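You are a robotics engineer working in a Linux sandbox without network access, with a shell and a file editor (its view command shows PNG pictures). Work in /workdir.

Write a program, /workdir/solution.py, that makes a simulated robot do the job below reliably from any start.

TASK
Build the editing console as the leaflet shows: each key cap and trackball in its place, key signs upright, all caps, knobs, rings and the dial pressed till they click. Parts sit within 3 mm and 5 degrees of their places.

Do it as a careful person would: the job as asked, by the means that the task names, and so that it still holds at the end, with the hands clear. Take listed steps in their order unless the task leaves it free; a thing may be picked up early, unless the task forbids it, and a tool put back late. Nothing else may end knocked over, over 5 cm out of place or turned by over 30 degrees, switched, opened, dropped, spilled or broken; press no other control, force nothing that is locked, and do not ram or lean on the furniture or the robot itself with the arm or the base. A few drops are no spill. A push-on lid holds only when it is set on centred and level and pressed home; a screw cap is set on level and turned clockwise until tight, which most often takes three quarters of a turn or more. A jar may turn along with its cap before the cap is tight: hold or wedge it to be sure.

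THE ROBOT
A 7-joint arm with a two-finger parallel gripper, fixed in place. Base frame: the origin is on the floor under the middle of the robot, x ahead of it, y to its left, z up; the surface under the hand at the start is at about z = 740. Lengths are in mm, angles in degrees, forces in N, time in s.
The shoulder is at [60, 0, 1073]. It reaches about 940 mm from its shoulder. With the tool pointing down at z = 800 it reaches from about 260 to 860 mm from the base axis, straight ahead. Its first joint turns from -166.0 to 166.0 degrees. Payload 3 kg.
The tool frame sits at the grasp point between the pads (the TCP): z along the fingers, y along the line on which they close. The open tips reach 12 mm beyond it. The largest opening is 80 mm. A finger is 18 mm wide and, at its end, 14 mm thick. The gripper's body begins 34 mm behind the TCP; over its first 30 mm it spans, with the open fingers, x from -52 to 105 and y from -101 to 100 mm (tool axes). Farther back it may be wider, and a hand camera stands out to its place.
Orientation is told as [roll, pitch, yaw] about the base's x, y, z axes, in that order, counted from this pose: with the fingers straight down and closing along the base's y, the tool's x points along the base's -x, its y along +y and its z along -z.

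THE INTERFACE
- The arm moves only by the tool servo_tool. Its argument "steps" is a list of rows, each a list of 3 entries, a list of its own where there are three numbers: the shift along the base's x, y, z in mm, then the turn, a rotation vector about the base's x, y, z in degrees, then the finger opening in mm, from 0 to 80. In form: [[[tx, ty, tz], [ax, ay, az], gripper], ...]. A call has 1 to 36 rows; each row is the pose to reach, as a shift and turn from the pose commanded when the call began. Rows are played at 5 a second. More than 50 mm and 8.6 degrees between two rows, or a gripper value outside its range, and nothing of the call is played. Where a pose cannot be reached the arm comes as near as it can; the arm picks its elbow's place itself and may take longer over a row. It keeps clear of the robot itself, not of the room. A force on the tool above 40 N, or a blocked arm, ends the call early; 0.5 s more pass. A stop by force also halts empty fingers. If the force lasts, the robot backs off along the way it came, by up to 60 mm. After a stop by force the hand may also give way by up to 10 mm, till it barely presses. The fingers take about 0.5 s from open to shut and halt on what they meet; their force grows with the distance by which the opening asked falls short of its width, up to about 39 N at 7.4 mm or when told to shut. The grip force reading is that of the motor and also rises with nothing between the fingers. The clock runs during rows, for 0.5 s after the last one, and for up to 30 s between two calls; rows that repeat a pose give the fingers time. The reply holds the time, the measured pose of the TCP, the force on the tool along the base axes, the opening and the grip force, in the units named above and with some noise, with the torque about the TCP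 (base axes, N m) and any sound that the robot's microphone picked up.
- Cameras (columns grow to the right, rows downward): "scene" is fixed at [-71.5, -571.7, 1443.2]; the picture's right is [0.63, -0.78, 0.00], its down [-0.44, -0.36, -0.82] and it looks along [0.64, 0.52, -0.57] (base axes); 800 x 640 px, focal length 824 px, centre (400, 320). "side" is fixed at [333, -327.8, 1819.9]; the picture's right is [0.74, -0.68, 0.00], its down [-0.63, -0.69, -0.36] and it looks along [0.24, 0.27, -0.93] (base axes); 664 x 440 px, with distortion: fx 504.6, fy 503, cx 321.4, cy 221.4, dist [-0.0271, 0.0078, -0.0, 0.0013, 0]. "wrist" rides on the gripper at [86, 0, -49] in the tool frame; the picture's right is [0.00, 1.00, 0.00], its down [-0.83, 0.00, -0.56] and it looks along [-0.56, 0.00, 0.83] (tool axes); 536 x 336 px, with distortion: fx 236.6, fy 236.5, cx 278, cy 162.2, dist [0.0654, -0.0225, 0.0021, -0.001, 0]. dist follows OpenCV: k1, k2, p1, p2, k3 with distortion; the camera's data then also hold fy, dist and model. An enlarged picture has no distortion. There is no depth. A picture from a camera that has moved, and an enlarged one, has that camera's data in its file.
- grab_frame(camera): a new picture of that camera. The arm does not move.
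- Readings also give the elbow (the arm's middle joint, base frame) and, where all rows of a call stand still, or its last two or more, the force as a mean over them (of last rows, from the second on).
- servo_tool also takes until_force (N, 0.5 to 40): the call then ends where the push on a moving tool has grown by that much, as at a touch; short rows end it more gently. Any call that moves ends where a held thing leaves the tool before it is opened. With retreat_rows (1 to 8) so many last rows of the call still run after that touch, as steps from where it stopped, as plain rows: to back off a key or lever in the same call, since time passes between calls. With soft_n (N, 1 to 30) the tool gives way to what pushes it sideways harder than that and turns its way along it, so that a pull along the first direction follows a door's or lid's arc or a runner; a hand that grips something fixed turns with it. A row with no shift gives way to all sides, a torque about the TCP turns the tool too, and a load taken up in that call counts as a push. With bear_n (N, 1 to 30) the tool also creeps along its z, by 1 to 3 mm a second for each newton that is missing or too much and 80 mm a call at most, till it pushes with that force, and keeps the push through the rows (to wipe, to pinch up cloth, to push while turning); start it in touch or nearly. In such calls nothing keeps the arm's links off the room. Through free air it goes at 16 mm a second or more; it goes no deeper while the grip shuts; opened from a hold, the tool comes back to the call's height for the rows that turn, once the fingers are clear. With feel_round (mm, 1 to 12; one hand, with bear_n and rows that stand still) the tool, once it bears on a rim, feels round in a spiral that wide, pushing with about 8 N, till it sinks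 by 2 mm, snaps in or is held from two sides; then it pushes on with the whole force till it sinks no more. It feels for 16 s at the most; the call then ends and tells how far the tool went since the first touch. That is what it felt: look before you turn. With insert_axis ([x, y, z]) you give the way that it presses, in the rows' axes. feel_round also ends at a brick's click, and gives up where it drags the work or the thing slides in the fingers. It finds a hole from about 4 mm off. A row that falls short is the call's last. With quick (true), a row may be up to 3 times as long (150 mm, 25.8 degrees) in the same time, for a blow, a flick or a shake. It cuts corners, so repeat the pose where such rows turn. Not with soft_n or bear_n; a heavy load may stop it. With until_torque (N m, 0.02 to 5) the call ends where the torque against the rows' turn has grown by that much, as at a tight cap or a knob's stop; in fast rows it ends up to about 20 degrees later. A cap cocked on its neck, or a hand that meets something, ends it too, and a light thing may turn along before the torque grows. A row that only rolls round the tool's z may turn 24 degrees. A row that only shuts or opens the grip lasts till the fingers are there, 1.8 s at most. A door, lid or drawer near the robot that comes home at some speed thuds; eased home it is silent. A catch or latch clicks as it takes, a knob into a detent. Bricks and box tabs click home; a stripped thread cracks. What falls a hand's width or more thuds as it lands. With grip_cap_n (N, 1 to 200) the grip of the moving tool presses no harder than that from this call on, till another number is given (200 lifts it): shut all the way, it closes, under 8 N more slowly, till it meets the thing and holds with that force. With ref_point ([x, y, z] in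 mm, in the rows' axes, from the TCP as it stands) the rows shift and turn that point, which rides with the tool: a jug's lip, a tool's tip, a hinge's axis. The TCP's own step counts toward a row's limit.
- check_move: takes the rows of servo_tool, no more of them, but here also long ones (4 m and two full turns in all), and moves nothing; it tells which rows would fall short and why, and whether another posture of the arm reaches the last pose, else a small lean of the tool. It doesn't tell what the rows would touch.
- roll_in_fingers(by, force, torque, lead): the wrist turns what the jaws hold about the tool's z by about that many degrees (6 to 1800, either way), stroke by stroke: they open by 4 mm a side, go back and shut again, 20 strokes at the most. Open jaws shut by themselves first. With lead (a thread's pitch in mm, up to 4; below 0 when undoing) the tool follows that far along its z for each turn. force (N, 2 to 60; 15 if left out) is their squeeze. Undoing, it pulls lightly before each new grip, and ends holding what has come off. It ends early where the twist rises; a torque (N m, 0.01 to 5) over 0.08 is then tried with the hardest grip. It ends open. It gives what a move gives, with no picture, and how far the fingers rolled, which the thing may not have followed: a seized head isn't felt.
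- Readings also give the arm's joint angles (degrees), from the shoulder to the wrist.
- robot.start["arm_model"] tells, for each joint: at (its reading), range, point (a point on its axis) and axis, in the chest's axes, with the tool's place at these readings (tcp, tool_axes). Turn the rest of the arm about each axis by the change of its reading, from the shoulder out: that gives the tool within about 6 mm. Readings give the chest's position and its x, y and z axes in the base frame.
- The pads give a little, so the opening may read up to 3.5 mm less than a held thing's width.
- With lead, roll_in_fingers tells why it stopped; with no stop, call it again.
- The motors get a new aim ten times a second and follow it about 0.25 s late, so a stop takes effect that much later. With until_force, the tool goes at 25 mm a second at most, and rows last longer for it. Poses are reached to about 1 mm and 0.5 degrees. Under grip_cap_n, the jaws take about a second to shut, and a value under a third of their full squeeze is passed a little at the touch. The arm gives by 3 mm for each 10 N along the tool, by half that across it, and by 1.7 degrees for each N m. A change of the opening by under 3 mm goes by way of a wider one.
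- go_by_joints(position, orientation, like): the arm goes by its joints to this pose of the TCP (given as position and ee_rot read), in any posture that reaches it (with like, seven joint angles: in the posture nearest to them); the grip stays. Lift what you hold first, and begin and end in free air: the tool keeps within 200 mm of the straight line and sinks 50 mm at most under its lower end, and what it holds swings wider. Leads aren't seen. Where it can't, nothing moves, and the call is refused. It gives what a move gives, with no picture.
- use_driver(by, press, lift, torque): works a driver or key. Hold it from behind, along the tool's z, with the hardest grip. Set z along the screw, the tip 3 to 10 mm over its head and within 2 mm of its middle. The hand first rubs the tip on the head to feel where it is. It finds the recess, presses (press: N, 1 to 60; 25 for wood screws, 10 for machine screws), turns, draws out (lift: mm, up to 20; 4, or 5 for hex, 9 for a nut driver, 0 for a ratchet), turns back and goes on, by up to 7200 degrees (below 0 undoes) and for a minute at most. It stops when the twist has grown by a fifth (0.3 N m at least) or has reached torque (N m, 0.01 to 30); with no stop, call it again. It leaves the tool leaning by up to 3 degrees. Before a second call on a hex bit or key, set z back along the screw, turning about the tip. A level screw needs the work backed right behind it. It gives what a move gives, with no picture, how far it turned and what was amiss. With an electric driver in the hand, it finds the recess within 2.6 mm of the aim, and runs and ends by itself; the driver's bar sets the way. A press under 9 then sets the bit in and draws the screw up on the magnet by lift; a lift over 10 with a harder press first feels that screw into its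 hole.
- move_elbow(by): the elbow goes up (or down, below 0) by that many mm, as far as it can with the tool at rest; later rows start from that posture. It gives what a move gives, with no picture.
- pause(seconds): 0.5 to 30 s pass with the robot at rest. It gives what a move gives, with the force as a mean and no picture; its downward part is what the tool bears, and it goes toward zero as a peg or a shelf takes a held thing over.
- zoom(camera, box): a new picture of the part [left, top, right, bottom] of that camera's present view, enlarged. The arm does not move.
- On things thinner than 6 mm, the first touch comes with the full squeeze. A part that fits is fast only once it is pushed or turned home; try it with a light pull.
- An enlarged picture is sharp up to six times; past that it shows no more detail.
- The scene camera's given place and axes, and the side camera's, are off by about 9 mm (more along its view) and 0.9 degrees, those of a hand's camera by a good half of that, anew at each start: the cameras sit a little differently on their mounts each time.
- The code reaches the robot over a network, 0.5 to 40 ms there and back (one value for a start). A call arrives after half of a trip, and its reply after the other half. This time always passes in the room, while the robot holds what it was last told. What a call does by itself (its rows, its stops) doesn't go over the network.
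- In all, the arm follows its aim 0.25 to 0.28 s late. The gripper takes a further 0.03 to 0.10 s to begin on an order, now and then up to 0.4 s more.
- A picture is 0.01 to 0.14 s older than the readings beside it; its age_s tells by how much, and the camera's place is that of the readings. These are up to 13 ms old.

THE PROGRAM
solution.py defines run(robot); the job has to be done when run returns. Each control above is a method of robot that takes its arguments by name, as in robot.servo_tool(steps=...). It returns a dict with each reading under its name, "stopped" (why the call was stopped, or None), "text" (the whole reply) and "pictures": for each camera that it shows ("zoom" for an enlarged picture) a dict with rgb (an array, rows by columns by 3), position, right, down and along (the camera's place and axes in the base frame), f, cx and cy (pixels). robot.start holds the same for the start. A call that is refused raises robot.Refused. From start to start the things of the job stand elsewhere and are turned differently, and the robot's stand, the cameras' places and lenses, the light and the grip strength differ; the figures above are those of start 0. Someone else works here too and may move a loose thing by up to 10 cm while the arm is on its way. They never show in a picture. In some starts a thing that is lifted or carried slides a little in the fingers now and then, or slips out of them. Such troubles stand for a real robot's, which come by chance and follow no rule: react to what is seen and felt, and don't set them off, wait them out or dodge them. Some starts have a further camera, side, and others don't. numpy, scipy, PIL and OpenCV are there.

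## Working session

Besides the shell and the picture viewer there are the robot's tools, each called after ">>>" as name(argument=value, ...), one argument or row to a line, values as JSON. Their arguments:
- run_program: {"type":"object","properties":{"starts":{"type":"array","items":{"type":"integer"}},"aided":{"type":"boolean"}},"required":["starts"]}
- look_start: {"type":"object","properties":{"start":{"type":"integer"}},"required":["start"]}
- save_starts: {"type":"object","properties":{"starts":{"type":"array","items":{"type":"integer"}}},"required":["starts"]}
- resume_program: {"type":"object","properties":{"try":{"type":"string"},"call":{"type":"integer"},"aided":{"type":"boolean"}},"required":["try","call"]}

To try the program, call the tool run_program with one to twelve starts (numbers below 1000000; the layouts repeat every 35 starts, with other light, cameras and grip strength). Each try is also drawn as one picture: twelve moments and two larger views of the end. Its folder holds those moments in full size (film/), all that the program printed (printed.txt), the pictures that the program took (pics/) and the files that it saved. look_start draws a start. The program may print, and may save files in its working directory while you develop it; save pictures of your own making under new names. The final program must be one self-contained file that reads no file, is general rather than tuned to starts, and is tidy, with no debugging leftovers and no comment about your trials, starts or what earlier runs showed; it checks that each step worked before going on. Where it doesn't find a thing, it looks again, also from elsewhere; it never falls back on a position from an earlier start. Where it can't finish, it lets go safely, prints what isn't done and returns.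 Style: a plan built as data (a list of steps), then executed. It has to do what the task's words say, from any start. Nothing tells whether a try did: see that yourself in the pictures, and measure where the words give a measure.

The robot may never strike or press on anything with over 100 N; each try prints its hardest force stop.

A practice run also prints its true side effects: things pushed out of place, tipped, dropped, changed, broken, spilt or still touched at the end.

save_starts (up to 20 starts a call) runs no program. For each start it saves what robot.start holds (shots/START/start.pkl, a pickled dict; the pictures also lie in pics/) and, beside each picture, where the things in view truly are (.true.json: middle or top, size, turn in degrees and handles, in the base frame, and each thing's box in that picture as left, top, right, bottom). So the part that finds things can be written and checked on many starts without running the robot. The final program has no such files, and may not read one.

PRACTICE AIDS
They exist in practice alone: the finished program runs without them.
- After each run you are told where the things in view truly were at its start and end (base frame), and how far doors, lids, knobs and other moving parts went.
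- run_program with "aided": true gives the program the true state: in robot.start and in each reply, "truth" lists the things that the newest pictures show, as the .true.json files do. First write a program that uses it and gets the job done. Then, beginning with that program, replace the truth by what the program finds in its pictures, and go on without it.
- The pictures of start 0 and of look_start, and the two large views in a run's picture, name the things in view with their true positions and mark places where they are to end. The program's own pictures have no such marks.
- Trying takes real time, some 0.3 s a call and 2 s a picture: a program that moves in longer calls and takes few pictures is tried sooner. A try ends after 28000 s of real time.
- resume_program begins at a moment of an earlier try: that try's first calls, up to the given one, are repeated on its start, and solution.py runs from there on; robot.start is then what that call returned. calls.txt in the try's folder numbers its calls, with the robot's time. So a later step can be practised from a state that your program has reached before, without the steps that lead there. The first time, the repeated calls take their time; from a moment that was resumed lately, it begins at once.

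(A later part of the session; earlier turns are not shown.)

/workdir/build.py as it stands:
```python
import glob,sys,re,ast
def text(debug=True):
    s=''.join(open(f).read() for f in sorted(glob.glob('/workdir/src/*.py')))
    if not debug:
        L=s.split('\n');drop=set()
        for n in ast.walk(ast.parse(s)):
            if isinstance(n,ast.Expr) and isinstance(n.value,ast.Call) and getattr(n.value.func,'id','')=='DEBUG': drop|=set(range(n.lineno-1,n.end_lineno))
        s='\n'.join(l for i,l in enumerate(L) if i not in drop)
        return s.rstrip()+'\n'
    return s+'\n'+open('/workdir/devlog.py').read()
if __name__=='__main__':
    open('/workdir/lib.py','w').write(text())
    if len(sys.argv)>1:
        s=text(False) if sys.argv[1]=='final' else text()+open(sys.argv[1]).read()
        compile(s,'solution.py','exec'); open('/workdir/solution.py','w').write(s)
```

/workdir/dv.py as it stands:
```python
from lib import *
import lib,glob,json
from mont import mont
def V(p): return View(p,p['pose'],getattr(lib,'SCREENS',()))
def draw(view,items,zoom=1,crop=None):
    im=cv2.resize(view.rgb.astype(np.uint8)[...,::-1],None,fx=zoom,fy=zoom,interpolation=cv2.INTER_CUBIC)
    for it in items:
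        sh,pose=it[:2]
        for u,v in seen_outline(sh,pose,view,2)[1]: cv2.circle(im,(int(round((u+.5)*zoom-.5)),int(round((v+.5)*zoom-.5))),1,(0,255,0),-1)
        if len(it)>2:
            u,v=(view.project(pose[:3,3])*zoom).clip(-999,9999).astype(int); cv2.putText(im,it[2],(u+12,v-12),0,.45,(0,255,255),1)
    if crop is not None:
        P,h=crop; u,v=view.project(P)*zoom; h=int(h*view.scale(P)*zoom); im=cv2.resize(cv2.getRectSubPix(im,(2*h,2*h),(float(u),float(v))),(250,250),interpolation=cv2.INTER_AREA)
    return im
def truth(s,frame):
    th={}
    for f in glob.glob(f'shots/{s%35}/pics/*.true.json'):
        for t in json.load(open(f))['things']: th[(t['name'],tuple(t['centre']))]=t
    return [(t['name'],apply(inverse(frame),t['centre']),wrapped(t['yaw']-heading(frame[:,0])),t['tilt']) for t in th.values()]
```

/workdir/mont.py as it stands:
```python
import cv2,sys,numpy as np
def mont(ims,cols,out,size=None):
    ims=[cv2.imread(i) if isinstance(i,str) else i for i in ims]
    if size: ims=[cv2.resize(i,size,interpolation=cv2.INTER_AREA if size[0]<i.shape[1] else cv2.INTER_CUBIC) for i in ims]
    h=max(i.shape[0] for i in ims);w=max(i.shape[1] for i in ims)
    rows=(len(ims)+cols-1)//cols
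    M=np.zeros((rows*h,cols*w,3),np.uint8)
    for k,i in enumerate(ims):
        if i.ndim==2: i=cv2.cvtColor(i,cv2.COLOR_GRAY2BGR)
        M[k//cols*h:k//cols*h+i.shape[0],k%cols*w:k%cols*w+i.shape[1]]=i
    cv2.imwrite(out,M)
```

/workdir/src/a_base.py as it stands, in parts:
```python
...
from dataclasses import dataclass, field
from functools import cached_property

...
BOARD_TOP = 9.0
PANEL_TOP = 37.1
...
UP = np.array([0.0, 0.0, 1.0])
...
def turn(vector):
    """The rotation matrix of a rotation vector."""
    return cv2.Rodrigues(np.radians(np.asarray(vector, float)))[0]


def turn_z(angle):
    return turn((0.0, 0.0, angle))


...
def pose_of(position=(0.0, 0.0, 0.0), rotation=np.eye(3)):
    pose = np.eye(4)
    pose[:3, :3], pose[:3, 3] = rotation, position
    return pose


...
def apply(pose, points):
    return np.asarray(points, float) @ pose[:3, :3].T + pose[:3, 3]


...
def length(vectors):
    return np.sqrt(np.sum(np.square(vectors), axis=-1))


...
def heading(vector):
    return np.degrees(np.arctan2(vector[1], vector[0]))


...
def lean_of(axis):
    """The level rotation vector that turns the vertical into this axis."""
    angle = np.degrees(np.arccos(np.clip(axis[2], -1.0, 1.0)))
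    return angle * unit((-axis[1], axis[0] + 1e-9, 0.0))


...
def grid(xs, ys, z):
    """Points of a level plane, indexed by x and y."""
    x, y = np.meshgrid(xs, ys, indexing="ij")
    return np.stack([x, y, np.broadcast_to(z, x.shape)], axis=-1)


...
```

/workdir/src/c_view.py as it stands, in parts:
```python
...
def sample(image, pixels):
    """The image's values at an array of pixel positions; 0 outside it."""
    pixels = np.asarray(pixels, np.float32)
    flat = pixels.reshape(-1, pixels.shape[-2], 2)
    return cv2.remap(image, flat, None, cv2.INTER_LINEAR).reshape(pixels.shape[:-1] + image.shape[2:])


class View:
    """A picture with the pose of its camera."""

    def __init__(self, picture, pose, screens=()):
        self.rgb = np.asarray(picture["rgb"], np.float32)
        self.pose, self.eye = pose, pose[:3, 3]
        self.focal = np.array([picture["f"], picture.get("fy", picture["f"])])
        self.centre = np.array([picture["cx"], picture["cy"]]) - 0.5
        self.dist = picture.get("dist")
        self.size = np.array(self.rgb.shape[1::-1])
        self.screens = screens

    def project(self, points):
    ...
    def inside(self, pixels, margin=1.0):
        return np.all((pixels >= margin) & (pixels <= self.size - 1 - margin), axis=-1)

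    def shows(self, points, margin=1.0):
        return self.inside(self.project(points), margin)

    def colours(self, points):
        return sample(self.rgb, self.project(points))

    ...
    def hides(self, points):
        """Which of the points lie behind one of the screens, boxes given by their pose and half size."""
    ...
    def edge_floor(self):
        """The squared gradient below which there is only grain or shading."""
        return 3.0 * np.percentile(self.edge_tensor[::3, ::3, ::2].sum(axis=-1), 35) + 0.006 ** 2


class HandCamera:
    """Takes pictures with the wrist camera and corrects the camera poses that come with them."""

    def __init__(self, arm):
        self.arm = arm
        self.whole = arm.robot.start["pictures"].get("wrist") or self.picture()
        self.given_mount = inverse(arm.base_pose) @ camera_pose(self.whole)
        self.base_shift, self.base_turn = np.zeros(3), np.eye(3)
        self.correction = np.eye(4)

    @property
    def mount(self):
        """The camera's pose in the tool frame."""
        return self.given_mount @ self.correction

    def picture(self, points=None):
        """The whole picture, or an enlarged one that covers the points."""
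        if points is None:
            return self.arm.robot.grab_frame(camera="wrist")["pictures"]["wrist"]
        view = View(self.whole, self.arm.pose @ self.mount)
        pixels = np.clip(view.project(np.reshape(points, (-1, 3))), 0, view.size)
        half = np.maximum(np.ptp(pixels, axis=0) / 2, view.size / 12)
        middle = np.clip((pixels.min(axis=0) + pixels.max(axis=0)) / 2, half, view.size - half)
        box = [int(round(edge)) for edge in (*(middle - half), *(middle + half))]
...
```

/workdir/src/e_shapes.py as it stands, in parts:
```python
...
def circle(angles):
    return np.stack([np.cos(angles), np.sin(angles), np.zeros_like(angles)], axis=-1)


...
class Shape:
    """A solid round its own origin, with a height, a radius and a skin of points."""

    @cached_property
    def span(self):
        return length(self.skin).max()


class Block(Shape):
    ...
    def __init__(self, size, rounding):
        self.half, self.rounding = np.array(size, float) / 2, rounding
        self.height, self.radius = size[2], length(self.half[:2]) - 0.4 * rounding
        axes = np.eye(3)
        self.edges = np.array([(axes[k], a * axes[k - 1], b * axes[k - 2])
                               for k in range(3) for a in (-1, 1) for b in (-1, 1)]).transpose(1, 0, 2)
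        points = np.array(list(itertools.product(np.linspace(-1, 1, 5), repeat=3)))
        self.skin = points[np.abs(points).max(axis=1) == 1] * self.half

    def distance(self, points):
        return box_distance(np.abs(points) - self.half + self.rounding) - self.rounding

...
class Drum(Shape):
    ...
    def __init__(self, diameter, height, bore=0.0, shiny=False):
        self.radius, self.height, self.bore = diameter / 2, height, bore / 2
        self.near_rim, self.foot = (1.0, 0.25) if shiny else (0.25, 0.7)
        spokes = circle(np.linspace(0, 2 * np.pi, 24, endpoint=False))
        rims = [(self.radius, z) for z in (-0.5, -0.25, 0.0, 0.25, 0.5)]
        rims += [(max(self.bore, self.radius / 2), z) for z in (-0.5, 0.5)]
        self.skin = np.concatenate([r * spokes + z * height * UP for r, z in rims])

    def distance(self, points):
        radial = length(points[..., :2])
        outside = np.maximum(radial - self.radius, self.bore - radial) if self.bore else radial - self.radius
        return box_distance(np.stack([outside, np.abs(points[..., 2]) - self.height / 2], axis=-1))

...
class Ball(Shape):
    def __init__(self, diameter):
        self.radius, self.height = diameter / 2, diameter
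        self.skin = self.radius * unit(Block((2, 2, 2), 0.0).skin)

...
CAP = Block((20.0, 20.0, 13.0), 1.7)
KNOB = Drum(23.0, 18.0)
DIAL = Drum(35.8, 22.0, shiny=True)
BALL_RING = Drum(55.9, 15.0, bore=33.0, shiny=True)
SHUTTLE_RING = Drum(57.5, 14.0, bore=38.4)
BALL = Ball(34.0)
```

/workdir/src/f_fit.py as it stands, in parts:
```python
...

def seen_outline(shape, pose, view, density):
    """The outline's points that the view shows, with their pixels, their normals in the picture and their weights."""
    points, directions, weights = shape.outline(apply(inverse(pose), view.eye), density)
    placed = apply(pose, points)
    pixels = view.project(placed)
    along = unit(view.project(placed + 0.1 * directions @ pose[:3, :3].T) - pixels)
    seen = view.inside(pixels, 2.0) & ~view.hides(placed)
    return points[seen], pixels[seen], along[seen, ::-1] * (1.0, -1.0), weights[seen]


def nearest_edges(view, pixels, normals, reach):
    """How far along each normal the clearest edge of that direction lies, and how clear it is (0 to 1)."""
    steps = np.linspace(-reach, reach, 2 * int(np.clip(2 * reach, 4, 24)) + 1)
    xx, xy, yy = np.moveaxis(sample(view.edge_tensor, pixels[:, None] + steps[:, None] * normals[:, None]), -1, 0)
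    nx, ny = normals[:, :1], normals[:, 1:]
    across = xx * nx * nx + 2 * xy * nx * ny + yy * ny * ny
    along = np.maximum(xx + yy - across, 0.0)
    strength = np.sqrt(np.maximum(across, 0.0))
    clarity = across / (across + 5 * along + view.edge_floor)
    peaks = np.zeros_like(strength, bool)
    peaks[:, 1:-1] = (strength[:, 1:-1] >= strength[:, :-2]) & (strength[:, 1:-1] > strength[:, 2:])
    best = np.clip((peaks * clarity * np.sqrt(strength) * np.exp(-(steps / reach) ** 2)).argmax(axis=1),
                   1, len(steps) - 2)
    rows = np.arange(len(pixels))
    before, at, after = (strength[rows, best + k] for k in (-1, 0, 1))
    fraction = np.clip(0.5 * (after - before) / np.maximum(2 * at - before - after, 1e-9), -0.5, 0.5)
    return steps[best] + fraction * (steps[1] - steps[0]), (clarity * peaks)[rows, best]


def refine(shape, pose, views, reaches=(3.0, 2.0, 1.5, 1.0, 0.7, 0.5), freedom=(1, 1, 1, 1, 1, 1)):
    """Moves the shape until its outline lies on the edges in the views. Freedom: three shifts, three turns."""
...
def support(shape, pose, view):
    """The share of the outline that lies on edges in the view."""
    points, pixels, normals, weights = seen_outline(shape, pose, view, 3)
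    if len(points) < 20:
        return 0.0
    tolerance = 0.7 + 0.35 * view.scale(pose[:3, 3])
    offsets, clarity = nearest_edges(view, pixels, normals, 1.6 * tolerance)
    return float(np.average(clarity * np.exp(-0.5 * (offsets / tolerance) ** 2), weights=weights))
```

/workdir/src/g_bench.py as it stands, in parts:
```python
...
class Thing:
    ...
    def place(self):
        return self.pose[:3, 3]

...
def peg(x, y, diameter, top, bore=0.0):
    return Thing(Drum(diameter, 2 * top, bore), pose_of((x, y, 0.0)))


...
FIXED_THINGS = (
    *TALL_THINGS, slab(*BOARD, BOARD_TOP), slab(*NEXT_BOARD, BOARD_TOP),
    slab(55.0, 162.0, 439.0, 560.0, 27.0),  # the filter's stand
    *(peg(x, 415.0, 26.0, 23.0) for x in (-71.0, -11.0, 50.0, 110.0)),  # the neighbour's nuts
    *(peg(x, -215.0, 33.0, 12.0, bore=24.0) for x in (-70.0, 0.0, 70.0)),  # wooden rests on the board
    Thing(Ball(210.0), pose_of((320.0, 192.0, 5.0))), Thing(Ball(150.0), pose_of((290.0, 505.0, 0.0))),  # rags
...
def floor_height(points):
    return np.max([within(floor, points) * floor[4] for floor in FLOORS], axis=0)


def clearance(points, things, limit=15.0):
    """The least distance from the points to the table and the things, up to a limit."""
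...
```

View /workdir/v/a.png

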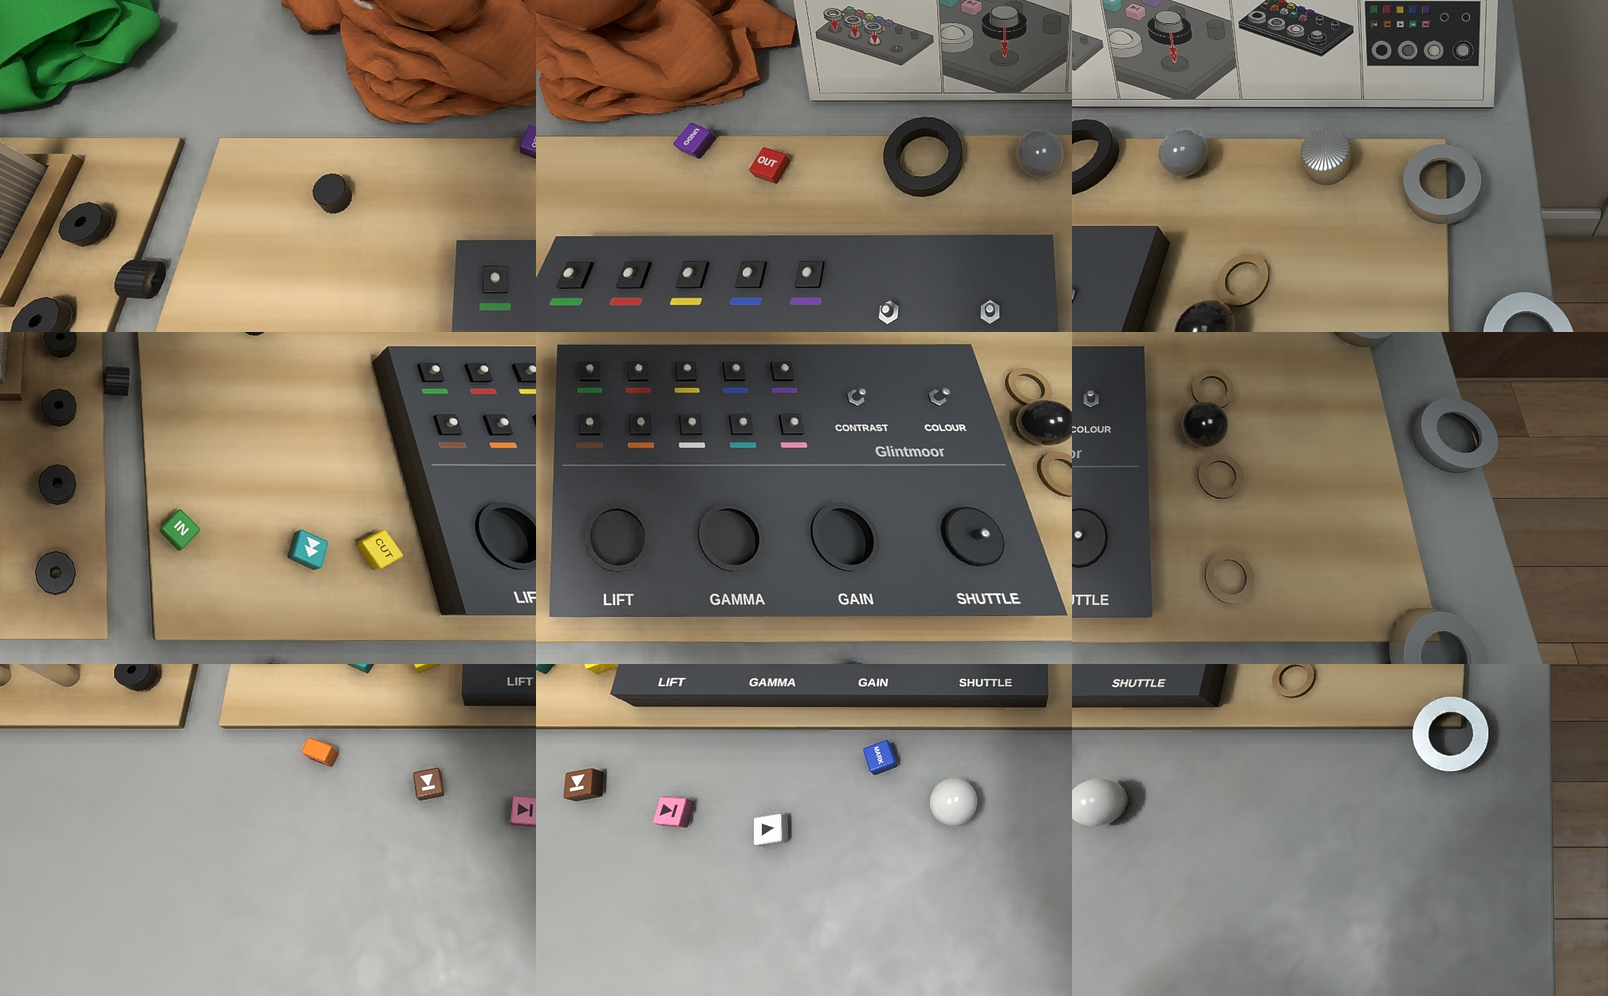

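```bash
cd /workdir && python3 - <<'E'
p='/workdir/src/g_bench.py'; s=open(p).read()
s=s.replace("peg(x, -215.0, 33.0, 12.0, bore=24.0)","peg(x, -215.0, 32.0, 13.5, bore=22.0)")
open(p,'w').write(s)
p='/workdir/src/c_view.py'; s=open(p).read()
s=s.replace('''    """A picture with the pose of its camera."""
''','''    """A picture with the pose of its camera."""

    DIRECTIONS = 12
''')
s=s.replace('''+ 0.006 ** 2
''','''+ 0.006 ** 2

    def edges_across(self, tensor, nx, ny):
        """The strength of edges that have this normal, and how clear they are (0 to 1)."""
        xx, xy, yy = np.moveaxis(tensor, -1, 0)
        across = np.maximum(xx * nx * nx + 2 * xy * nx * ny + yy * ny * ny, 0.0)
        along = np.maximum(xx + yy - across, 0.0)
        return np.sqrt(across), across / (across + 5 * along + self.edge_floor)

    @cached_property
    def edge_layers(self):
        """For each direction of the normal, how clear an edge lies at or next to each pixel."""
        layers = []
        for nx, ny, _ in circle(np.arange(self.DIRECTIONS) * np.pi / self.DIRECTIONS).tolist():
            strength, clarity = self.edges_across(self.edge_tensor, nx, ny)
            step = np.rint((ny, nx)).astype(int)
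            crest = strength >= np.maximum(np.roll(strength, step, (0, 1)), np.roll(strength, -step, (0, 1)))
            layers.append(cv2.GaussianBlur(cv2.dilate(np.float32(clarity * crest), None), (0, 0), 0.6))
        return np.array(layers)

    def reduced(self, factor):
        size = np.rint(self.size * min(factor, 1.0)).astype(int)
        (f, fy), (cx, cy) = np.array([self.focal, self.centre + 0.5]) * size / self.size
        rgb = cv2.resize(self.rgb, size.tolist(), interpolation=cv2.INTER_AREA)
        return View({"rgb": rgb, "f": f, "fy": fy, "cx": cx, "cy": cy, "dist": self.dist}, self.pose, self.screens)
''')
open(p,'w').write(s)
p='/workdir/src/f_fit.py'; s=open(p).read()
a=s.index("    xx, xy, yy = np.moveaxis(sample"); b=s.index("    peaks = np.zeros_like")
s=s[:a]+'''    tensor = sample(view.edge_tensor, pixels[:, None] + steps[:, None] * normals[:, None])
    strength, clarity = view.edges_across(tensor, normals[:, :1], normals[:, 1:])
'''+s[b:]
s=s.replace('''def seen_outline(shape, pose, view, density):
    """The outline's points that the view shows, with their pixels, their normals in the picture and their weights."""
''','''def pictured_outline(shape, pose, view, density):
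    """The outline's points, with their pixels, their normals in the picture and their weights."""
''').replace('''    seen = view.inside(pixels, 2.0) & ~view.hides(placed)
    return points[seen], pixels[seen], along[seen, ::-1] * (1.0, -1.0), weights[seen]
''','''    return points, pixels, along[:, ::-1] * (1.0, -1.0), weights


def seen_outline(shape, pose, view, density):
    """As much of the pictured outline as the view shows."""
    outline = pictured_outline(shape, pose, view, density)
    seen = view.inside(outline[1], 2.0) & ~view.hides(apply(pose, outline[0]))
    return [column[seen] for column in outline]
''')
s+='''class Scan:
    """Tries a shape's outline at many places that lie close together."""

    def __init__(self, views, places):
        self.places, self.middle = places, places.mean(axis=0)
        self.views = []
        for view in views:
            spots = np.rint(view.project(places)).astype(int) @ (1, view.size[0])
            self.views.append((view, view.project(self.middle), *np.unique(spots, return_inverse=True)))

    def likeness(self, shape, rotation):
        total = 0.0
        for view, centre, spots, spot_of_place in self.views:
            _, pixels, normals, weights = pictured_outline(shape, pose_of(self.middle, rotation), view, 1)
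            layers = np.rint(heading(normals.T) * View.DIRECTIONS / 180.0).astype(int) % View.DIRECTIONS
            offsets = np.rint(pixels - centre).astype(int) @ (1, view.size[0]) + layers * view.size.prod()
            share = view.edge_layers.take(spots[:, None] + offsets, mode="clip") @ (weights / weights.sum())
            total = total + np.sqrt(share)[spot_of_place]
        return (total / len(self.views)) ** 2

    def best(self, shape, rotations, count=1):
        """The likeliest few of the rotations, each as its likeness and its pose at the best place."""
        table = np.array([self.likeness(shape, rotation) for rotation in rotations])
        return [(table[k].max(), pose_of(self.places[table[k].argmax()], rotations[k]))
                for k in np.argsort(-table.max(axis=1))[:count]]


'''
open(p,'w').write(s)
E
cat > src/i_search.py <<'E'
# ---------------------------------------------------------------- finding parts in pictures

def attitudes(shape, tilts, step):
    """Rotations of the shape that are tilted by these angles and about a step apart otherwise."""
    if shape is BALL:
        return [np.eye(3)]
    rotations = []
    for tilt in tilts:
        sweep = 180.0 if tilt == 90 else 360.0
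        count = max(1, 2 * round(sweep * np.sin(np.radians(tilt)) / (2 * step)))
        for bearing in np.arange(count) * sweep / count:
            for spin in np.arange(0.0, 90.0, step) if shape is CAP else (0.0,):
                rotations.append(turn_z(bearing) @ turn((0.0, tilt, 0.0)) @ turn_z(spin))
    return rotations


@cache
def resting_attitudes(shape, at_a_step):
    """The ways in which the shape may lie: upright, on its side, or leaning on the edge of a board."""
    rotations = attitudes(shape, (0,), 15.0)
    if shape is not BALL:
        rotations += [turn_z(bearing) @ turn((0.0, 90.0, 0.0)) for bearing in range(0, 180, 15)]
        if at_a_step:
            tilt = 370.0 / shape.radius
            rotations += attitudes(shape, (tilt,), min(1.5 * tilt, 30.0))
    return rotations


def fitted(shape, pose, views, **options):
    pose = refine(shape, pose, views, **options)
    return Thing(shape, pose, support=np.mean([support(shape, pose, view) ** 0.5 for view in views]) ** 2)


def overlap(one, other):
    """Whether two things share so much room that only one of them can be there."""
    if length(one.place - other.place) > one.shape.span + other.shape.span:
        return False
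    return (min(one.distance(other.skin).min(), other.distance(one.skin).min()) < -3.5
            or length(one.place - other.place) < 8.0)


def spot_parts(views, area):
    """What may be parts within a rectangle of the bench, going by their outlines."""
    found = []
    edges = [np.linspace(low, high, int(np.ceil((high - low) / 45.0)) + 1) for low, high in (area[:2], area[2:])]
    for (x0, x1), (y0, y1) in itertools.product(*(zip(line, line[1:]) for line in edges)):
        around = grid(np.arange(x0 - 15.0, x1 + 15.0), np.arange(y0 - 15.0, y1 + 15.0), 15.0)
        if min(view.busyness(around) for view in views) < 15.0:
            continue
        floors = floor_height(around)
        levels = np.linspace(floors.min(), floors.max(), round(np.ptp(floors) / 4.5) + 1)
        plane = grid(np.arange(x0, x1, 0.8), np.arange(y0, y1, 0.8), 0.0).reshape(-1, 3)
        for shape in PART_SHAPES:
            rotations = resting_attitudes(shape, len(levels) > 1)
            for height, group in itertools.groupby(rotations, lambda r: shape.width / 2 if r[2, 2] < 0.5
                                                   else shape.height / 2):
                scan = Scan(views, np.concatenate([plane + (level + height) * UP for level in levels]))
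                likeness, pose = scan.best(shape, list(group))[0]
                if likeness > 0.33:
                    found.append(fitted(shape, pose, views, reaches=(2.5, 2.0, 1.5, 1.0)))
                    found[-1].likeness = likeness
    return found


E
python3 - <<'E'
p='/workdir/src/c_view.py'; s=open(p).read()
s=s.replace('''    def reduced(''','''    def busyness(self, points):
        """How many of the points lie on edges, not counting those of one prevailing direction."""
        x, y = np.clip(np.rint(self.project(points).reshape(-1, 2)), 0, self.size - 1).astype(int).T
        return np.median(self.edge_layers[:, y, x].sum(axis=1))

    def reduced(''')
open(p,'w').write(s)
p='/workdir/src/a_base.py'; s=open(p).read()
s=s.replace("import cached_property","import cache, cached_property")
open(p,'w').write(s)
p='/workdir/src/e_shapes.py'; s=open(p).read()
s=s.replace("BALL = Ball(34.0)\n","BALL = Ball(34.0)\nPART_SHAPES = (CAP, KNOB, BALL, BALL_RING, SHUTTLE_RING, DIAL)\n")
s=s.replace("self.height, self.radius = size[2], length","self.width, self.height, self.radius = size[1], size[2], length")
s=s.replace("self.radius, self.height, self.bore = diameter / 2,","self.width, self.radius, self.height, self.bore = diameter, diameter / 2,")
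s=s.replace("self.radius, self.height = diameter / 2, diameter","self.width, self.radius, self.height = diameter, diameter / 2, diameter")
s=s.replace("with a height, a radius","with a width, a height, a radius")
open(p,'w').write(s)
E
python3 build.py; python3 --version; python3 - <<'E'
from dv import *
d=pickle.load(open('runs/007_start26/survey.pkl','rb'))
t=time.time(); F=[]
for (x,y),ps in d['tiles'].items():
    vs=[V(p) for p in ps]; f=spot_parts(vs,(x-90,x+90,y-142,y+142)); F+=f
    print(x,y,len(f),round(time.time()-t,1), [[int(min(v.busyness(grid(np.arange(a-37,a+38),np.arange(b-37,b+38),15)) for v in vs)) for b in range(y-120,y+121,40)] for a in (x-60,x+20)])
K=[]
for f in sorted(F,key=lambda f:-f.support):
    if not any(overlap(f,k) for k in K):
        K.append(f)
        if f.support>.42: print(PART_SHAPES.index(f.shape),f.place.round(),round(length(lean_of(f.pose[:3,2]))),round(f.likeness,2),round(f.support,2),round(clearance(f.skin,FIXED_THINGS),1))
E
```

```text
Python 3.13.15
-175 -280 108 3.3 [[783, 469, 558, 573, 562, 491, 446], [833, 771, 812, 626, 553, 538, 591]]
-175 0 124 7.5 [[484, 494, 505, 550, 513, 437, 383], [674, 928, 887, 734, 614, 690, 730]]
-175 280 95 10.8 [[526, 555, 456, 396, 383, 375, 370], [801, 782, 657, 655, 502, 456, 465]]
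0 280 173 14.8 [[818, 858, 702, 581, 659, 708, 842], [748, 662, 540, 506, 534, 777, 912]]
0 0 230 19.5 [[933, 813, 858, 863, 906, 895, 901], [962, 931, 811, 787, 825, 845, 867]]
0 -280 180 23.3 [[643, 616, 665, 597, 767, 891, 781], [1080, 894, 574, 601, 1012, 1299, 947]]
175 -280 204 27.0 [[711, 817, 906, 861, 866, 770, 817], [735, 749, 732, 1001, 957, 719, 975]]
175 0 217 31.3 [[796, 840, 766, 727, 792, 737, 674], [995, 971, 849, 735, 793, 968, 1043]]
175 280 160 35.0 [[658, 656, 722, 651, 589, 835, 1013], [1050, 1110, 926, 552, 362, 424, 539]]
3 [-118. -343.   13.] 13 0.87 0.94 -0.8
5 [-48. 117.  30.] 2 0.71 0.9 -19.1
0 [-155.  185.    6.] 2 0.89 0.89 -0.7
3 [  33. -398.    8.] 0 0.87 0.88 0.2
2 [ -48. -114.   38.] 0 0.89 0.88 -17.7
4 [159. -69.  16.] 1 0.9 0.87 -0.3
0 [ -85. -150.   18.] 8 0.48 0.86 -19.7
0 [ -89. -114.   25.] 35 0.6 0.85 -18.2
0 [-53. 242.  16.] 2 0.71 0.84 -0.3
0 [152.  44.  16.] 4 0.82 0.84 -0.6
0 [-89. -25.  25.] 31 0.56 0.83 -17.3
3 [-88. 131.  61.] 90 0.4 0.81 -3.7
0 [ 71. 136.  31.] 6 0.47 0.8 -13.7
0 [-134.  -33.    8.] 7 0.72 0.8 -0.5
0 [172. 106.  16.] 4 0.69 0.8 -0.7
1 [132. 251.  18.] 2 0.84 0.8 -0.6
0 [-40. 329.  16.] 2 0.75 0.8 -0.1
3 [ 137. -346.   16.] 0 0.73 0.79 -0.5
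0 [-131.  268.   10.] 91 0.73 0.78 -0.8
2 [-169.  -91.   17.] 0 0.85 0.77 -0.1
0 [  85. -150.   34.] 29 0.48 0.77 -13.5
5 [-84. 100.  31.] 89 0.48 0.75 -22.5
3 [-88. -57.  60.] 89 0.37 0.73 -5.0
3 [-88.  23.  47.] 89 0.36 0.73 -15.1
0 [-53. 194.  16.] 9 0.66 0.72 -1.4
0 [-188.   41.   11.] 86 0.64 0.7 -0.4
2 [-47.  43.  38.] 0 0.77 0.7 -16.1
0 [-175.  114.    6.] 8 0.59 0.69 -1.6
1 [ 78. 370.  10.] 85 0.7 0.68 -2.2
0 [219. -90.  16.] 29 0.54 0.67 -11.5
0 [ 86. -25.  34.] 27 0.52 0.66 -13.8
2 [-47. -30.  37.] 0 0.82 0.64 -17.1
0 [-91.  61.  30.] 31 0.56 0.63 -12.9
0 [ 220. -188.   14.] 37 0.45 0.62 -15.0
0 [-105.  148.   26.] 32 0.63 0.61 -3.1
2 [ 157. -154.   25.] 0 0.77 0.61 -1.2
2 [  36. -203.   25.] 0 0.66 0.6 -1.1
0 [-107. -148.   30.] 29 0.57 0.6 -1.0
0 [-106.  -87.   29.] 31 0.55 0.6 -1.5
1 [73. 30. 27.] 39 0.45 0.59 -24.1
0 [ 219. -113.   16.] 30 0.47 0.57 -11.7
1 [ -9. 416.  18.] 12 0.63 0.56 -7.6
0 [ 223. -273.   12.] 63 0.4 0.56 -18.8
0 [ -89. -100.   43.] 89 0.5 0.55 -4.5
1 [ 51. 415.  18.] 9 0.61 0.55 -7.8
4 [-49. -24.  27.] 23 0.45 0.55 -28.0
0 [ 218. -170.   15.] 32 0.5 0.55 -11.2
0 [89. 97. 33.] 22 0.4 0.54 -13.5
0 [ 28. 138.  33.] 81 0.48 0.54 -16.0
1 [110. 415.  19.] 23 0.62 0.53 -11.1
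5 [ 157. -260.   19.] 2 0.7 0.52 -1.5
0 [ 219. -379.   15.] 32 0.39 0.52 -12.1
0 [-98. 339.   8.] 34 0.6 0.52 -8.6
1 [-69. 417.  17.] 8 0.6 0.51 -8.3
4 [-50.  48.  29.] 17 0.45 0.5 -23.2
0 [70. 66. 37.] 26 0.56 0.5 -11.5
1 [ -86. -148.   36.] 89 0.51 0.5 -11.8
5 [  66. -170.   52.] 94 0.49 0.49 -0.0
3 [ -37. -423.   27.] 96 0.34 0.48 -1.3
0 [ 84. -97.  38.] 28 0.45 0.47 -10.2
0 [68. -8. 39.] 18 0.49 0.47 -8.1
5 [85. 70. 19.] 17 0.34 0.47 -26.0
0 [-103.  391.   10.] 88 0.48 0.47 -8.8
0 [ 67. 137.  44.] 24 0.57 0.47 -3.6
3 [ -82. -423.   27.] 96 0.38 0.46 -1.3
2 [-120. -345.   24.] 0 0.62 0.46 2.4
0 [166. 390.  15.] 23 0.45 0.46 -4.1
0 [  9. 137.  43.] 26 0.56 0.45 -5.5
3 [-35. 166.  61.] 86 0.39 0.45 0.4
0 [  90. -159.   15.] 28 0.42 0.45 -13.2
1 [  -6. -216.   23.] 100 0.59 0.44 -1.3
2 [ 137. -346.   29.] 0 0.5 0.44 2.9
1 [ 76. 170.  28.] 86 0.43 0.44 0.3
4 [ -38. -165.   61.] 94 0.41 0.44 0.1
0 [220.  10.  16.] 6 0.34 0.44 -14.6
4 [ 49. 166.  61.] 86 0.43 0.43 0.3
0 [ -69. -220.   15.] 4 0.5 0.43 -2.0
1 [100. 364.  11.] 89 0.5 0.43 -0.9
5 [  68. -343.   20.] 87 0.47 0.43 -6.6
5 [ 79. 116.  30.] 90 0.4 0.42 -22.4
0 [192.   2.   6.] 27 0.49 0.42 -4.6
0 [-100.  183.   13.] 34 0.51 0.42 -7.8
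0 [206. 197.   7.] 33 0.56 0.42 -5.3
3 [231. -69.  26.] 86 0.41 0.42 -34.6
1 [230. 246.  11.] 92 0.5 0.42 -12.7
```

```bash
cd /workdir && python3 - <<'E'
p='/workdir/src/c_view.py'; s=open(p).read()
s=s.replace("np.median(self.edge_layers[:, y, x].sum(axis=1))","np.median((self.edge_layers[:, y, x] > 0.55).sum(axis=1).reshape(4, -1).sum(axis=1))")
open(p,'w').write(s)
p='/workdir/src/f_fit.py'; s=open(p).read()
s=s.replace('''"""The share of the outline that lies on edges in the view."""''','''"""The share of the outline that lies on edges in the view; edges of one direction alone count for little."""''')
s=s.replace('''    return float(np.average(clarity * np.exp(-0.5 * (offsets / tolerance) ** 2), weights=weights))''',
'''    weights = weights * (circle(np.arange(6) * np.pi / 6)[:, :2] @ normals.T) ** 4
    shares = weights @ (clarity * np.exp(-0.5 * (offsets / tolerance) ** 2)) / (weights.sum(axis=1) + 1e-6)
    return float(np.sqrt(shares.mean() * shares.min()))''')
open(p,'w').write(s)
p='/workdir/src/i_search.py'; s=open(p).read()
s=s.replace("if likeness > 0.33:","if likeness > 0.4 and clearance(apply(pose, shape.skin), FIXED_THINGS) > -9.0:")
open(p,'w').write(s)
E
python3 build.py; cat > s1.py <<'E'
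from dv import *
import sys
from multiprocessing import Pool
cv2.setNumThreads(1)
def job(s):
    d=pickle.load(open(f'runs/007_start{s}/survey.pkl','rb')); t=time.time(); F=[]
    for (x,y),ps in d['tiles'].items():
        vs=[V(p) for p in ps]; f=spot_parts(vs,(x-90,x+90,y-142,y+142)); F+=f
        for g in f: g.tile=(x,y)
    K=[]
    for f in sorted(F,key=lambda f:-f.support):
        if f.support>.3 and abs(clearance(f.skin,FIXED_THINGS))<3.5 and not any(overlap(f,k) for k in K): K.append(f)
    T=truth(s,d['frame']); o=f'{s} t={time.time()-t:.0f}'
    for n,P,yaw,tilt in T:
        sh=CAP if 'cap' in n else BALL if 'track' in n else BALL_RING
        m=[k for k in K if k.shape is sh and length(k.place-P)<5]
        if m: m[0].name=n
        else: o+=f' MISS {n} {P.round()} {tilt}'
    for i,(sh,n) in enumerate(zip(PART_SHAPES,(10,2,3,3,1,1))):
        L=[k for k in K if k.shape is sh]
        o+=' | '+' '.join(f"{100*k.support:.0f}{'*' if k.name else ''}{'s' if k.pose[2,2]<.5 else ''}" for k in L[max(0,n-2):n+2])
    return o,[(s,PART_SHAPES.index(k.shape),k.pose,k.name,k.support,k.tile) for k in K]
if __name__=='__main__':
    R=Pool(2).map(job,[0,3,6,10,11,12,15,19,23,26,30,31])
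    for o,_ in R: print(o)
    pickle.dump(sum((r[1] for r in R),[]),open('spots.pkl','wb'))
E
OMP_NUM_THREADS=1 python3 s1.py
```

```text
0 t=27 | 63* 54* 53s 35s | 81 77 41s 39s | 71* 57* 42 | 86* 78* | 81 | 42 31s
3 t=26 | 54*s 49* 36 36s | 82 79 38 38s | 62* 52* 44 43 | 84* 81* 34 | 84 | 48 43s
6 t=28 | 63* 49* 33s 32s | 84 83 39s 38s | 67* 61* 47 45 | 91* 79* | 85 | 62
10 t=27 MISS purple key cap [-213.   32.    6.] 0 | 63* 58* 39s 32s | 81 71 37s 35s | 64* 52* 40 40 | 86* 82* | 80 | 62
11 t=24 | 63* 56* 35 34s | 80 78 40s 39s | 67* 56* 48 42 | 76* 69* 31 | 82 | 37s
12 t=25 MISS blue key cap [-279.  235.    6.] 0 | 57* 39s 37 34s | 73 73 38s 37s | 56* 42* 40 40 | 85* 72* 32 | 80 | 60
15 t=26 MISS purple key cap [300. 354.   6.] 0 | 58* 40 39 36 | 80 73 39s 37s | 63* 50* 44 | 85* 75* 31 | 82 | 58 39s
19 t=27 MISS silver ball ring [-261. -179.    7.] 0 | 52* 43* 31s 31 | 81 77 39s 38 | 57* 48* 47 42 | 70* 39s | 85 33 | 48 38s
23 t=27 | 58* 53* 46s 37s | 80 80 41s 40s | 65* 60* 44 44 | 84* 82* 36 | 85 | 36s 30s
26 t=26 MISS white key cap [-189.   41.    6.] 0 | 67s 64* 34s 31s | 79 64s 39s 38s | 57* 54* 44 41 | 86* 76* | 83 | 48
30 t=26 MISS pink key cap [-72. 205.  15.] 0 | 58* 35s 34s 33s | 82 81 59s 40s | 56* 56* 43 41 | 90* 87* | 79 | 54
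31 t=27 MISS white key cap [120.  57.  15.] 0 | 66* 50 35s 35s | 79 71s 38s 37s | 56* 50* 47 43 | 80* 79* | 85 | 
```

```bash
cd /workdir && python3 - <<'E'
from dv import *
S=pickle.load(open('spots.pkl','rb'))
D={s:pickle.load(open(f'runs/007_start{s}/survey.pkl','rb')) for s in {x[0] for x in S}}
def crops(s,P,items=(),h=32):
    k=min(D[s]['tiles'],key=lambda k:max(abs(P[0]-k[0])/90,abs(P[1]-k[1])/140))
    return [draw(V(p),items,3,(np.array(P,float),h)) for p in D[s]['tiles'][k]]
ims=[]
for s,P in ((10,(-213,32,6)),(26,(-189,41,6)),(30,(-72,205,15)),(31,(120,57,15))):
    it=[(PART_SHAPES[x[1]],x[2]) for x in S if x[0]==s and length(x[2][:3,3]-P)<25]; print([(x[1],round(x[4],2)) for x in S if x[0]==s and length(x[2][:3,3]-P)<25])
    ims+=crops(s,P,it)
for x in S:
    if x[1]==5 and x[0] in (0,3,11,19,23): ims+=crops(x[0],x[2][:3,3]); print(x[0],x[2][:3,3],x[4])
for x in S:
    if x[1]==2 and x[4]<.5 and x[3]: ims+=crops(x[0],x[2][:3,3])
mont(ims,8,'v/a.png',(170,170))
E
```

```text
[(0, np.float64(0.78))]
[(0, np.float64(0.67))]
[(1, np.float64(0.59))]
[(0, np.float64(0.5))]
0 [ 116.69 -396.39   13.27] 0.41793353291508656
0 [ -89.84 -169.64   48.19] 0.3146953483436276
3 [  26.54 -382.48   13.75] 0.4777244108219799
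3 [ -89.76 -169.34   48.05] 0.4343269845516137
11 [-96.94 390.57  26.43] 0.36980434630456654
19 [ 170.89 -184.55   17.08] 0.48486220738467434
19 [ -89.79 -169.08   47.07] 0.37911891758560007
23 [ -89.99 -169.59   48.12] 0.3636493055726211
23 [-86.38 169.76  40.  ] 0.30412511299386924
```

View /workdir/v/a.png

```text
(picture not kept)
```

```bash
cd /workdir && cat > src/h_looks.py <<'E'
# ---------------------------------------------------------------- colours and signs

FLOOR_TINTS = {0.0: (1.0, 1.0, 1.0), BOARD_TOP: (1.25, 0.97, 0.6), PANEL_TOP: (0.42, 0.43, 0.48)}


def tint_of(thing, views):
    """The thing's colour as a share of the table's colour in the same light."""
    shape = thing.shape
    spokes = circle(np.arange(40) * np.pi / 20)
    inside = apply(thing.pose, spokes * 0.8 * shape.radius if shape in RINGS else 0.75 * shape.skin)
    around = np.concatenate([thing.place + spokes * (shape.span + gap) for gap in (10.0, 18.0)])
    around[:, 2] = floor_height(around)
    floors = np.array([FLOOR_TINTS[height] for height in around[:, 2]])
    return np.mean([np.median(view.colours(inside), axis=0) / (np.median(view.colours(around) / floors, axis=0) + 1.0)
                    for view in views], axis=0)


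E
sed -i 's/^PART_SHAPES = .*/RINGS = (BALL_RING, SHUTTLE_RING)\nPART_SHAPES = (CAP, KNOB, BALL, *RINGS, DIAL)/' src/e_shapes.py
sed -i 's/; 0 outside it\."""/."""/; s/return cv2.remap(image, flat, None, cv2.INTER_LINEAR).reshape(pixels.shape\[:-1\] + image.shape\[2:\])/values = cv2.remap(image, flat, None, cv2.INTER_LINEAR, borderMode=cv2.BORDER_REPLICATE)\n    return values.reshape(pixels.shape[:-1] + image.shape[2:])/' src/c_view.py
python3 build.py; python3 - <<'E'
from dv import *
S=pickle.load(open('spots.pkl','rb'))
D={s:pickle.load(open(f'runs/007_start{s}/survey.pkl','rb')) for s in {x[0] for x in S}}
W=[];C=[]
for s in D:
    for p in D[s]['tiles'][-175,280]+D[s]['tiles'][-175,-280]:
        v=V(p); sg=np.sign(v.eye[1]); m=lambda x0,x1,y0,y1,z:np.median(v.colours(grid(np.arange(x0,x1),sg*np.arange(y0,y1),z)),axis=(0,1))
        t=m(-150,-120,170,330,0); W.append(m(-105,-70,190,330,9)/t); C.append(m(-90,-75,100,155,37)/t)
print(np.median(W,0),np.std(W,0),np.median(C,0),np.std(C,0))
R={}
for s,k,pose,name,sup,tile in S:
    if not name: name=['cap','knob','ball','ring','shuttle','dial'][k]+('' if sup>.6 or (k==5 and pose[2,2]>.8) else ' false')
    R.setdefault(name,[]).append(tint_of(Thing(PART_SHAPES[k],pose),[V(p) for p in D[s]['tiles'][tile]]))
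for n in sorted(R):
    t=np.array(R[n]); L=np.log(t+.1); b=L.mean(1); c=L-b[:,None]
    print(n,len(t),np.median(t,0),'bright dev',(b-np.median(b)).min().round(2),(b-np.median(b)).max().round(2),'chroma dev',length(c-np.median(c,0)).max().round(2))
E
```

```text
[1.27 1.09 0.83] [0.08 0.07 0.06] [0.49 0.5  0.54] [0.13 0.14 0.15]
ball false 29 [0.84 0.68 0.51] bright dev -0.13 0.86 chroma dev 0.45
black trackball 12 [0.26 0.24 0.22] bright dev -0.18 0.14 chroma dev 0.19
blue key cap 11 [0.38 0.55 1.02] bright dev -0.1 0.2 chroma dev 0.19
brown key cap 12 [0.83 0.51 0.31] bright dev -0.07 0.19 chroma dev 0.26
cap 2 [1.19 1.04 1.34] bright dev -0.24 0.24 chroma dev 0.2
cap false 51 [0.91 0.85 0.55] bright dev -0.72 0.48 chroma dev 0.46
dial 9 [1.06 1.02 0.91] bright dev -0.08 0.15 chroma dev 0.18
dial false 7 [0.74 0.61 0.44] bright dev -0.08 0.39 chroma dev 0.06
green key cap 12 [0.42 0.94 0.39] bright dev -0.07 0.32 chroma dev 0.24
grey trackball 12 [0.8  0.76 0.74] bright dev -0.11 0.1 chroma dev 0.14
knob 24 [0.36 0.32 0.28] bright dev -0.13 0.33 chroma dev 0.15
knob false 76 [0.56 0.54 0.48] bright dev -0.41 0.89 chroma dev 0.48
orange key cap 12 [1.44 0.72 0.24] bright dev -0.12 0.27 chroma dev 0.46
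pink key cap 11 [1.44 0.87 1.09] bright dev -0.12 0.07 chroma dev 0.15
purple key cap 10 [0.8  0.42 0.92] bright dev -0.08 0.24 chroma dev 0.15
red key cap 12 [1.26 0.38 0.34] bright dev -0.23 0.18 chroma dev 0.24
ring false 6 [0.9  0.86 0.74] bright dev -0.34 0.09 chroma dev 0.47
shuttle 12 [0.38 0.35 0.3 ] bright dev -0.09 0.27 chroma dev 0.14
shuttle false 1 [2.   2.   2.08] bright dev 0.0 0.0 chroma dev 0.0
silver ball ring 35 [1.29 1.22 1.19] bright dev -0.31 0.58 chroma dev 0.17
teal key cap 12 [0.33 0.94 0.79] bright dev -0.18 0.22 chroma dev 0.18
white key cap 10 [1.48 1.37 1.14] bright dev -0.04 0.11 chroma dev 0.18
white trackball 12 [1.38 1.37 1.37] bright dev -0.18 0.04 chroma dev 0.22
yellow key cap 12 [1.45 1.24 0.27] bright dev -0.09 0.12 chroma dev 0.29
```

```bash
cd /workdir && python3 - <<'E'
from dv import *
S=pickle.load(open('spots.pkl','rb'))
D={s:pickle.load(open(f'runs/007_start{s}/survey.pkl','rb')) for s in {x[0] for x in S}}
I=[]
for s,k,pose,name,sup,tile in S:
    if not name and k in(1,4,5) and (sup>.6 or (k==5 and pose[2,2]>.8)): name=['cap','knob','ball','ring','shuttle','dial'][k]
    if name: I.append((name,Thing(PART_SHAPES[k],pose),s,tile))
def ev(show=False):
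    R={}
    for n,t,s,tile in I: R.setdefault(n,[]).append((*tint_of(t,[V(p) for p in D[s]['tiles'][tile]]),floor_height(t.place)))
    d=[]
    for n in sorted(R):
        a=np.array(R[n]); t=a[:,:3]; L=np.log(t+.2); b=L.mean(1); c=L-b[:,None]
        if (a[:,3]>0).sum()>1 and (a[:,3]==0).sum()>1: d.append(np.median(t[a[:,3]>0],0)/np.median(t[a[:,3]==0],0))
        if show: print(n,len(t),np.median(t,0),'bright dev',(b-np.median(b)).min().round(2),(b-np.median(b)).max().round(2),'chroma dev',length(c-np.median(c,0)).max().round(2))
    return np.median(d,0)
for i in range(2): lib.FLOOR_TINTS[9.0]=tuple(lib.FLOOR_TINTS[9.0]/ev())
print(np.array(lib.FLOOR_TINTS[9.0]),ev(True))
F=pickle.load(open('faces.pkl','rb')); print(type(F),list(F) if isinstance(F,dict) else len(F))
mont([np.uint8(f)[...,::-1] for f in F.values()],10,'v/a.png',(150,150))
E
```

```text
black trackball 12 [0.26 0.25 0.25] bright dev -0.13 0.08 chroma dev 0.05
blue key cap 11 [0.39 0.61 1.42] bright dev -0.07 0.08 chroma dev 0.14
brown key cap 12 [0.85 0.57 0.46] bright dev -0.06 0.11 chroma dev 0.07
dial 9 [1.08 1.08 1.23] bright dev -0.08 0.1 chroma dev 0.05
green key cap 12 [0.43 1.03 0.54] bright dev -0.12 0.16 chroma dev 0.15
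grey trackball 12 [0.8  0.81 0.88] bright dev -0.08 0.07 chroma dev 0.04
knob 24 [0.37 0.36 0.4 ] bright dev -0.17 0.16 chroma dev 0.06
orange key cap 12 [1.46 0.81 0.34] bright dev -0.14 0.12 chroma dev 0.23
pink key cap 11 [1.47 0.93 1.22] bright dev -0.03 0.06 chroma dev 0.09
purple key cap 10 [0.82 0.46 1.21] bright dev -0.14 0.11 chroma dev 0.17
red key cap 12 [1.29 0.41 0.41] bright dev -0.15 0.09 chroma dev 0.15
shuttle 12 [0.39 0.39 0.44] bright dev -0.07 0.12 chroma dev 0.05
silver ball ring 35 [1.32 1.34 1.52] bright dev -0.39 0.46 chroma dev 0.05
teal key cap 12 [0.34 1.04 1.14] bright dev -0.18 0.06 chroma dev 0.16
white key cap 10 [1.5  1.51 1.65] bright dev -0.08 0.07 chroma dev 0.05
white trackball 12 [1.38 1.37 1.37] bright dev -0.06 0.05 chroma dev 0.04
yellow key cap 12 [1.47 1.34 0.37] bright dev -0.06 0.14 chroma dev 0.19
[1.28 1.09 0.9 ] [1. 1. 1.]
<class 'dict'> ['green', 'red', 'yellow', 'blue', 'purple', 'brown', 'orange', 'white', 'teal', 'pink']
```

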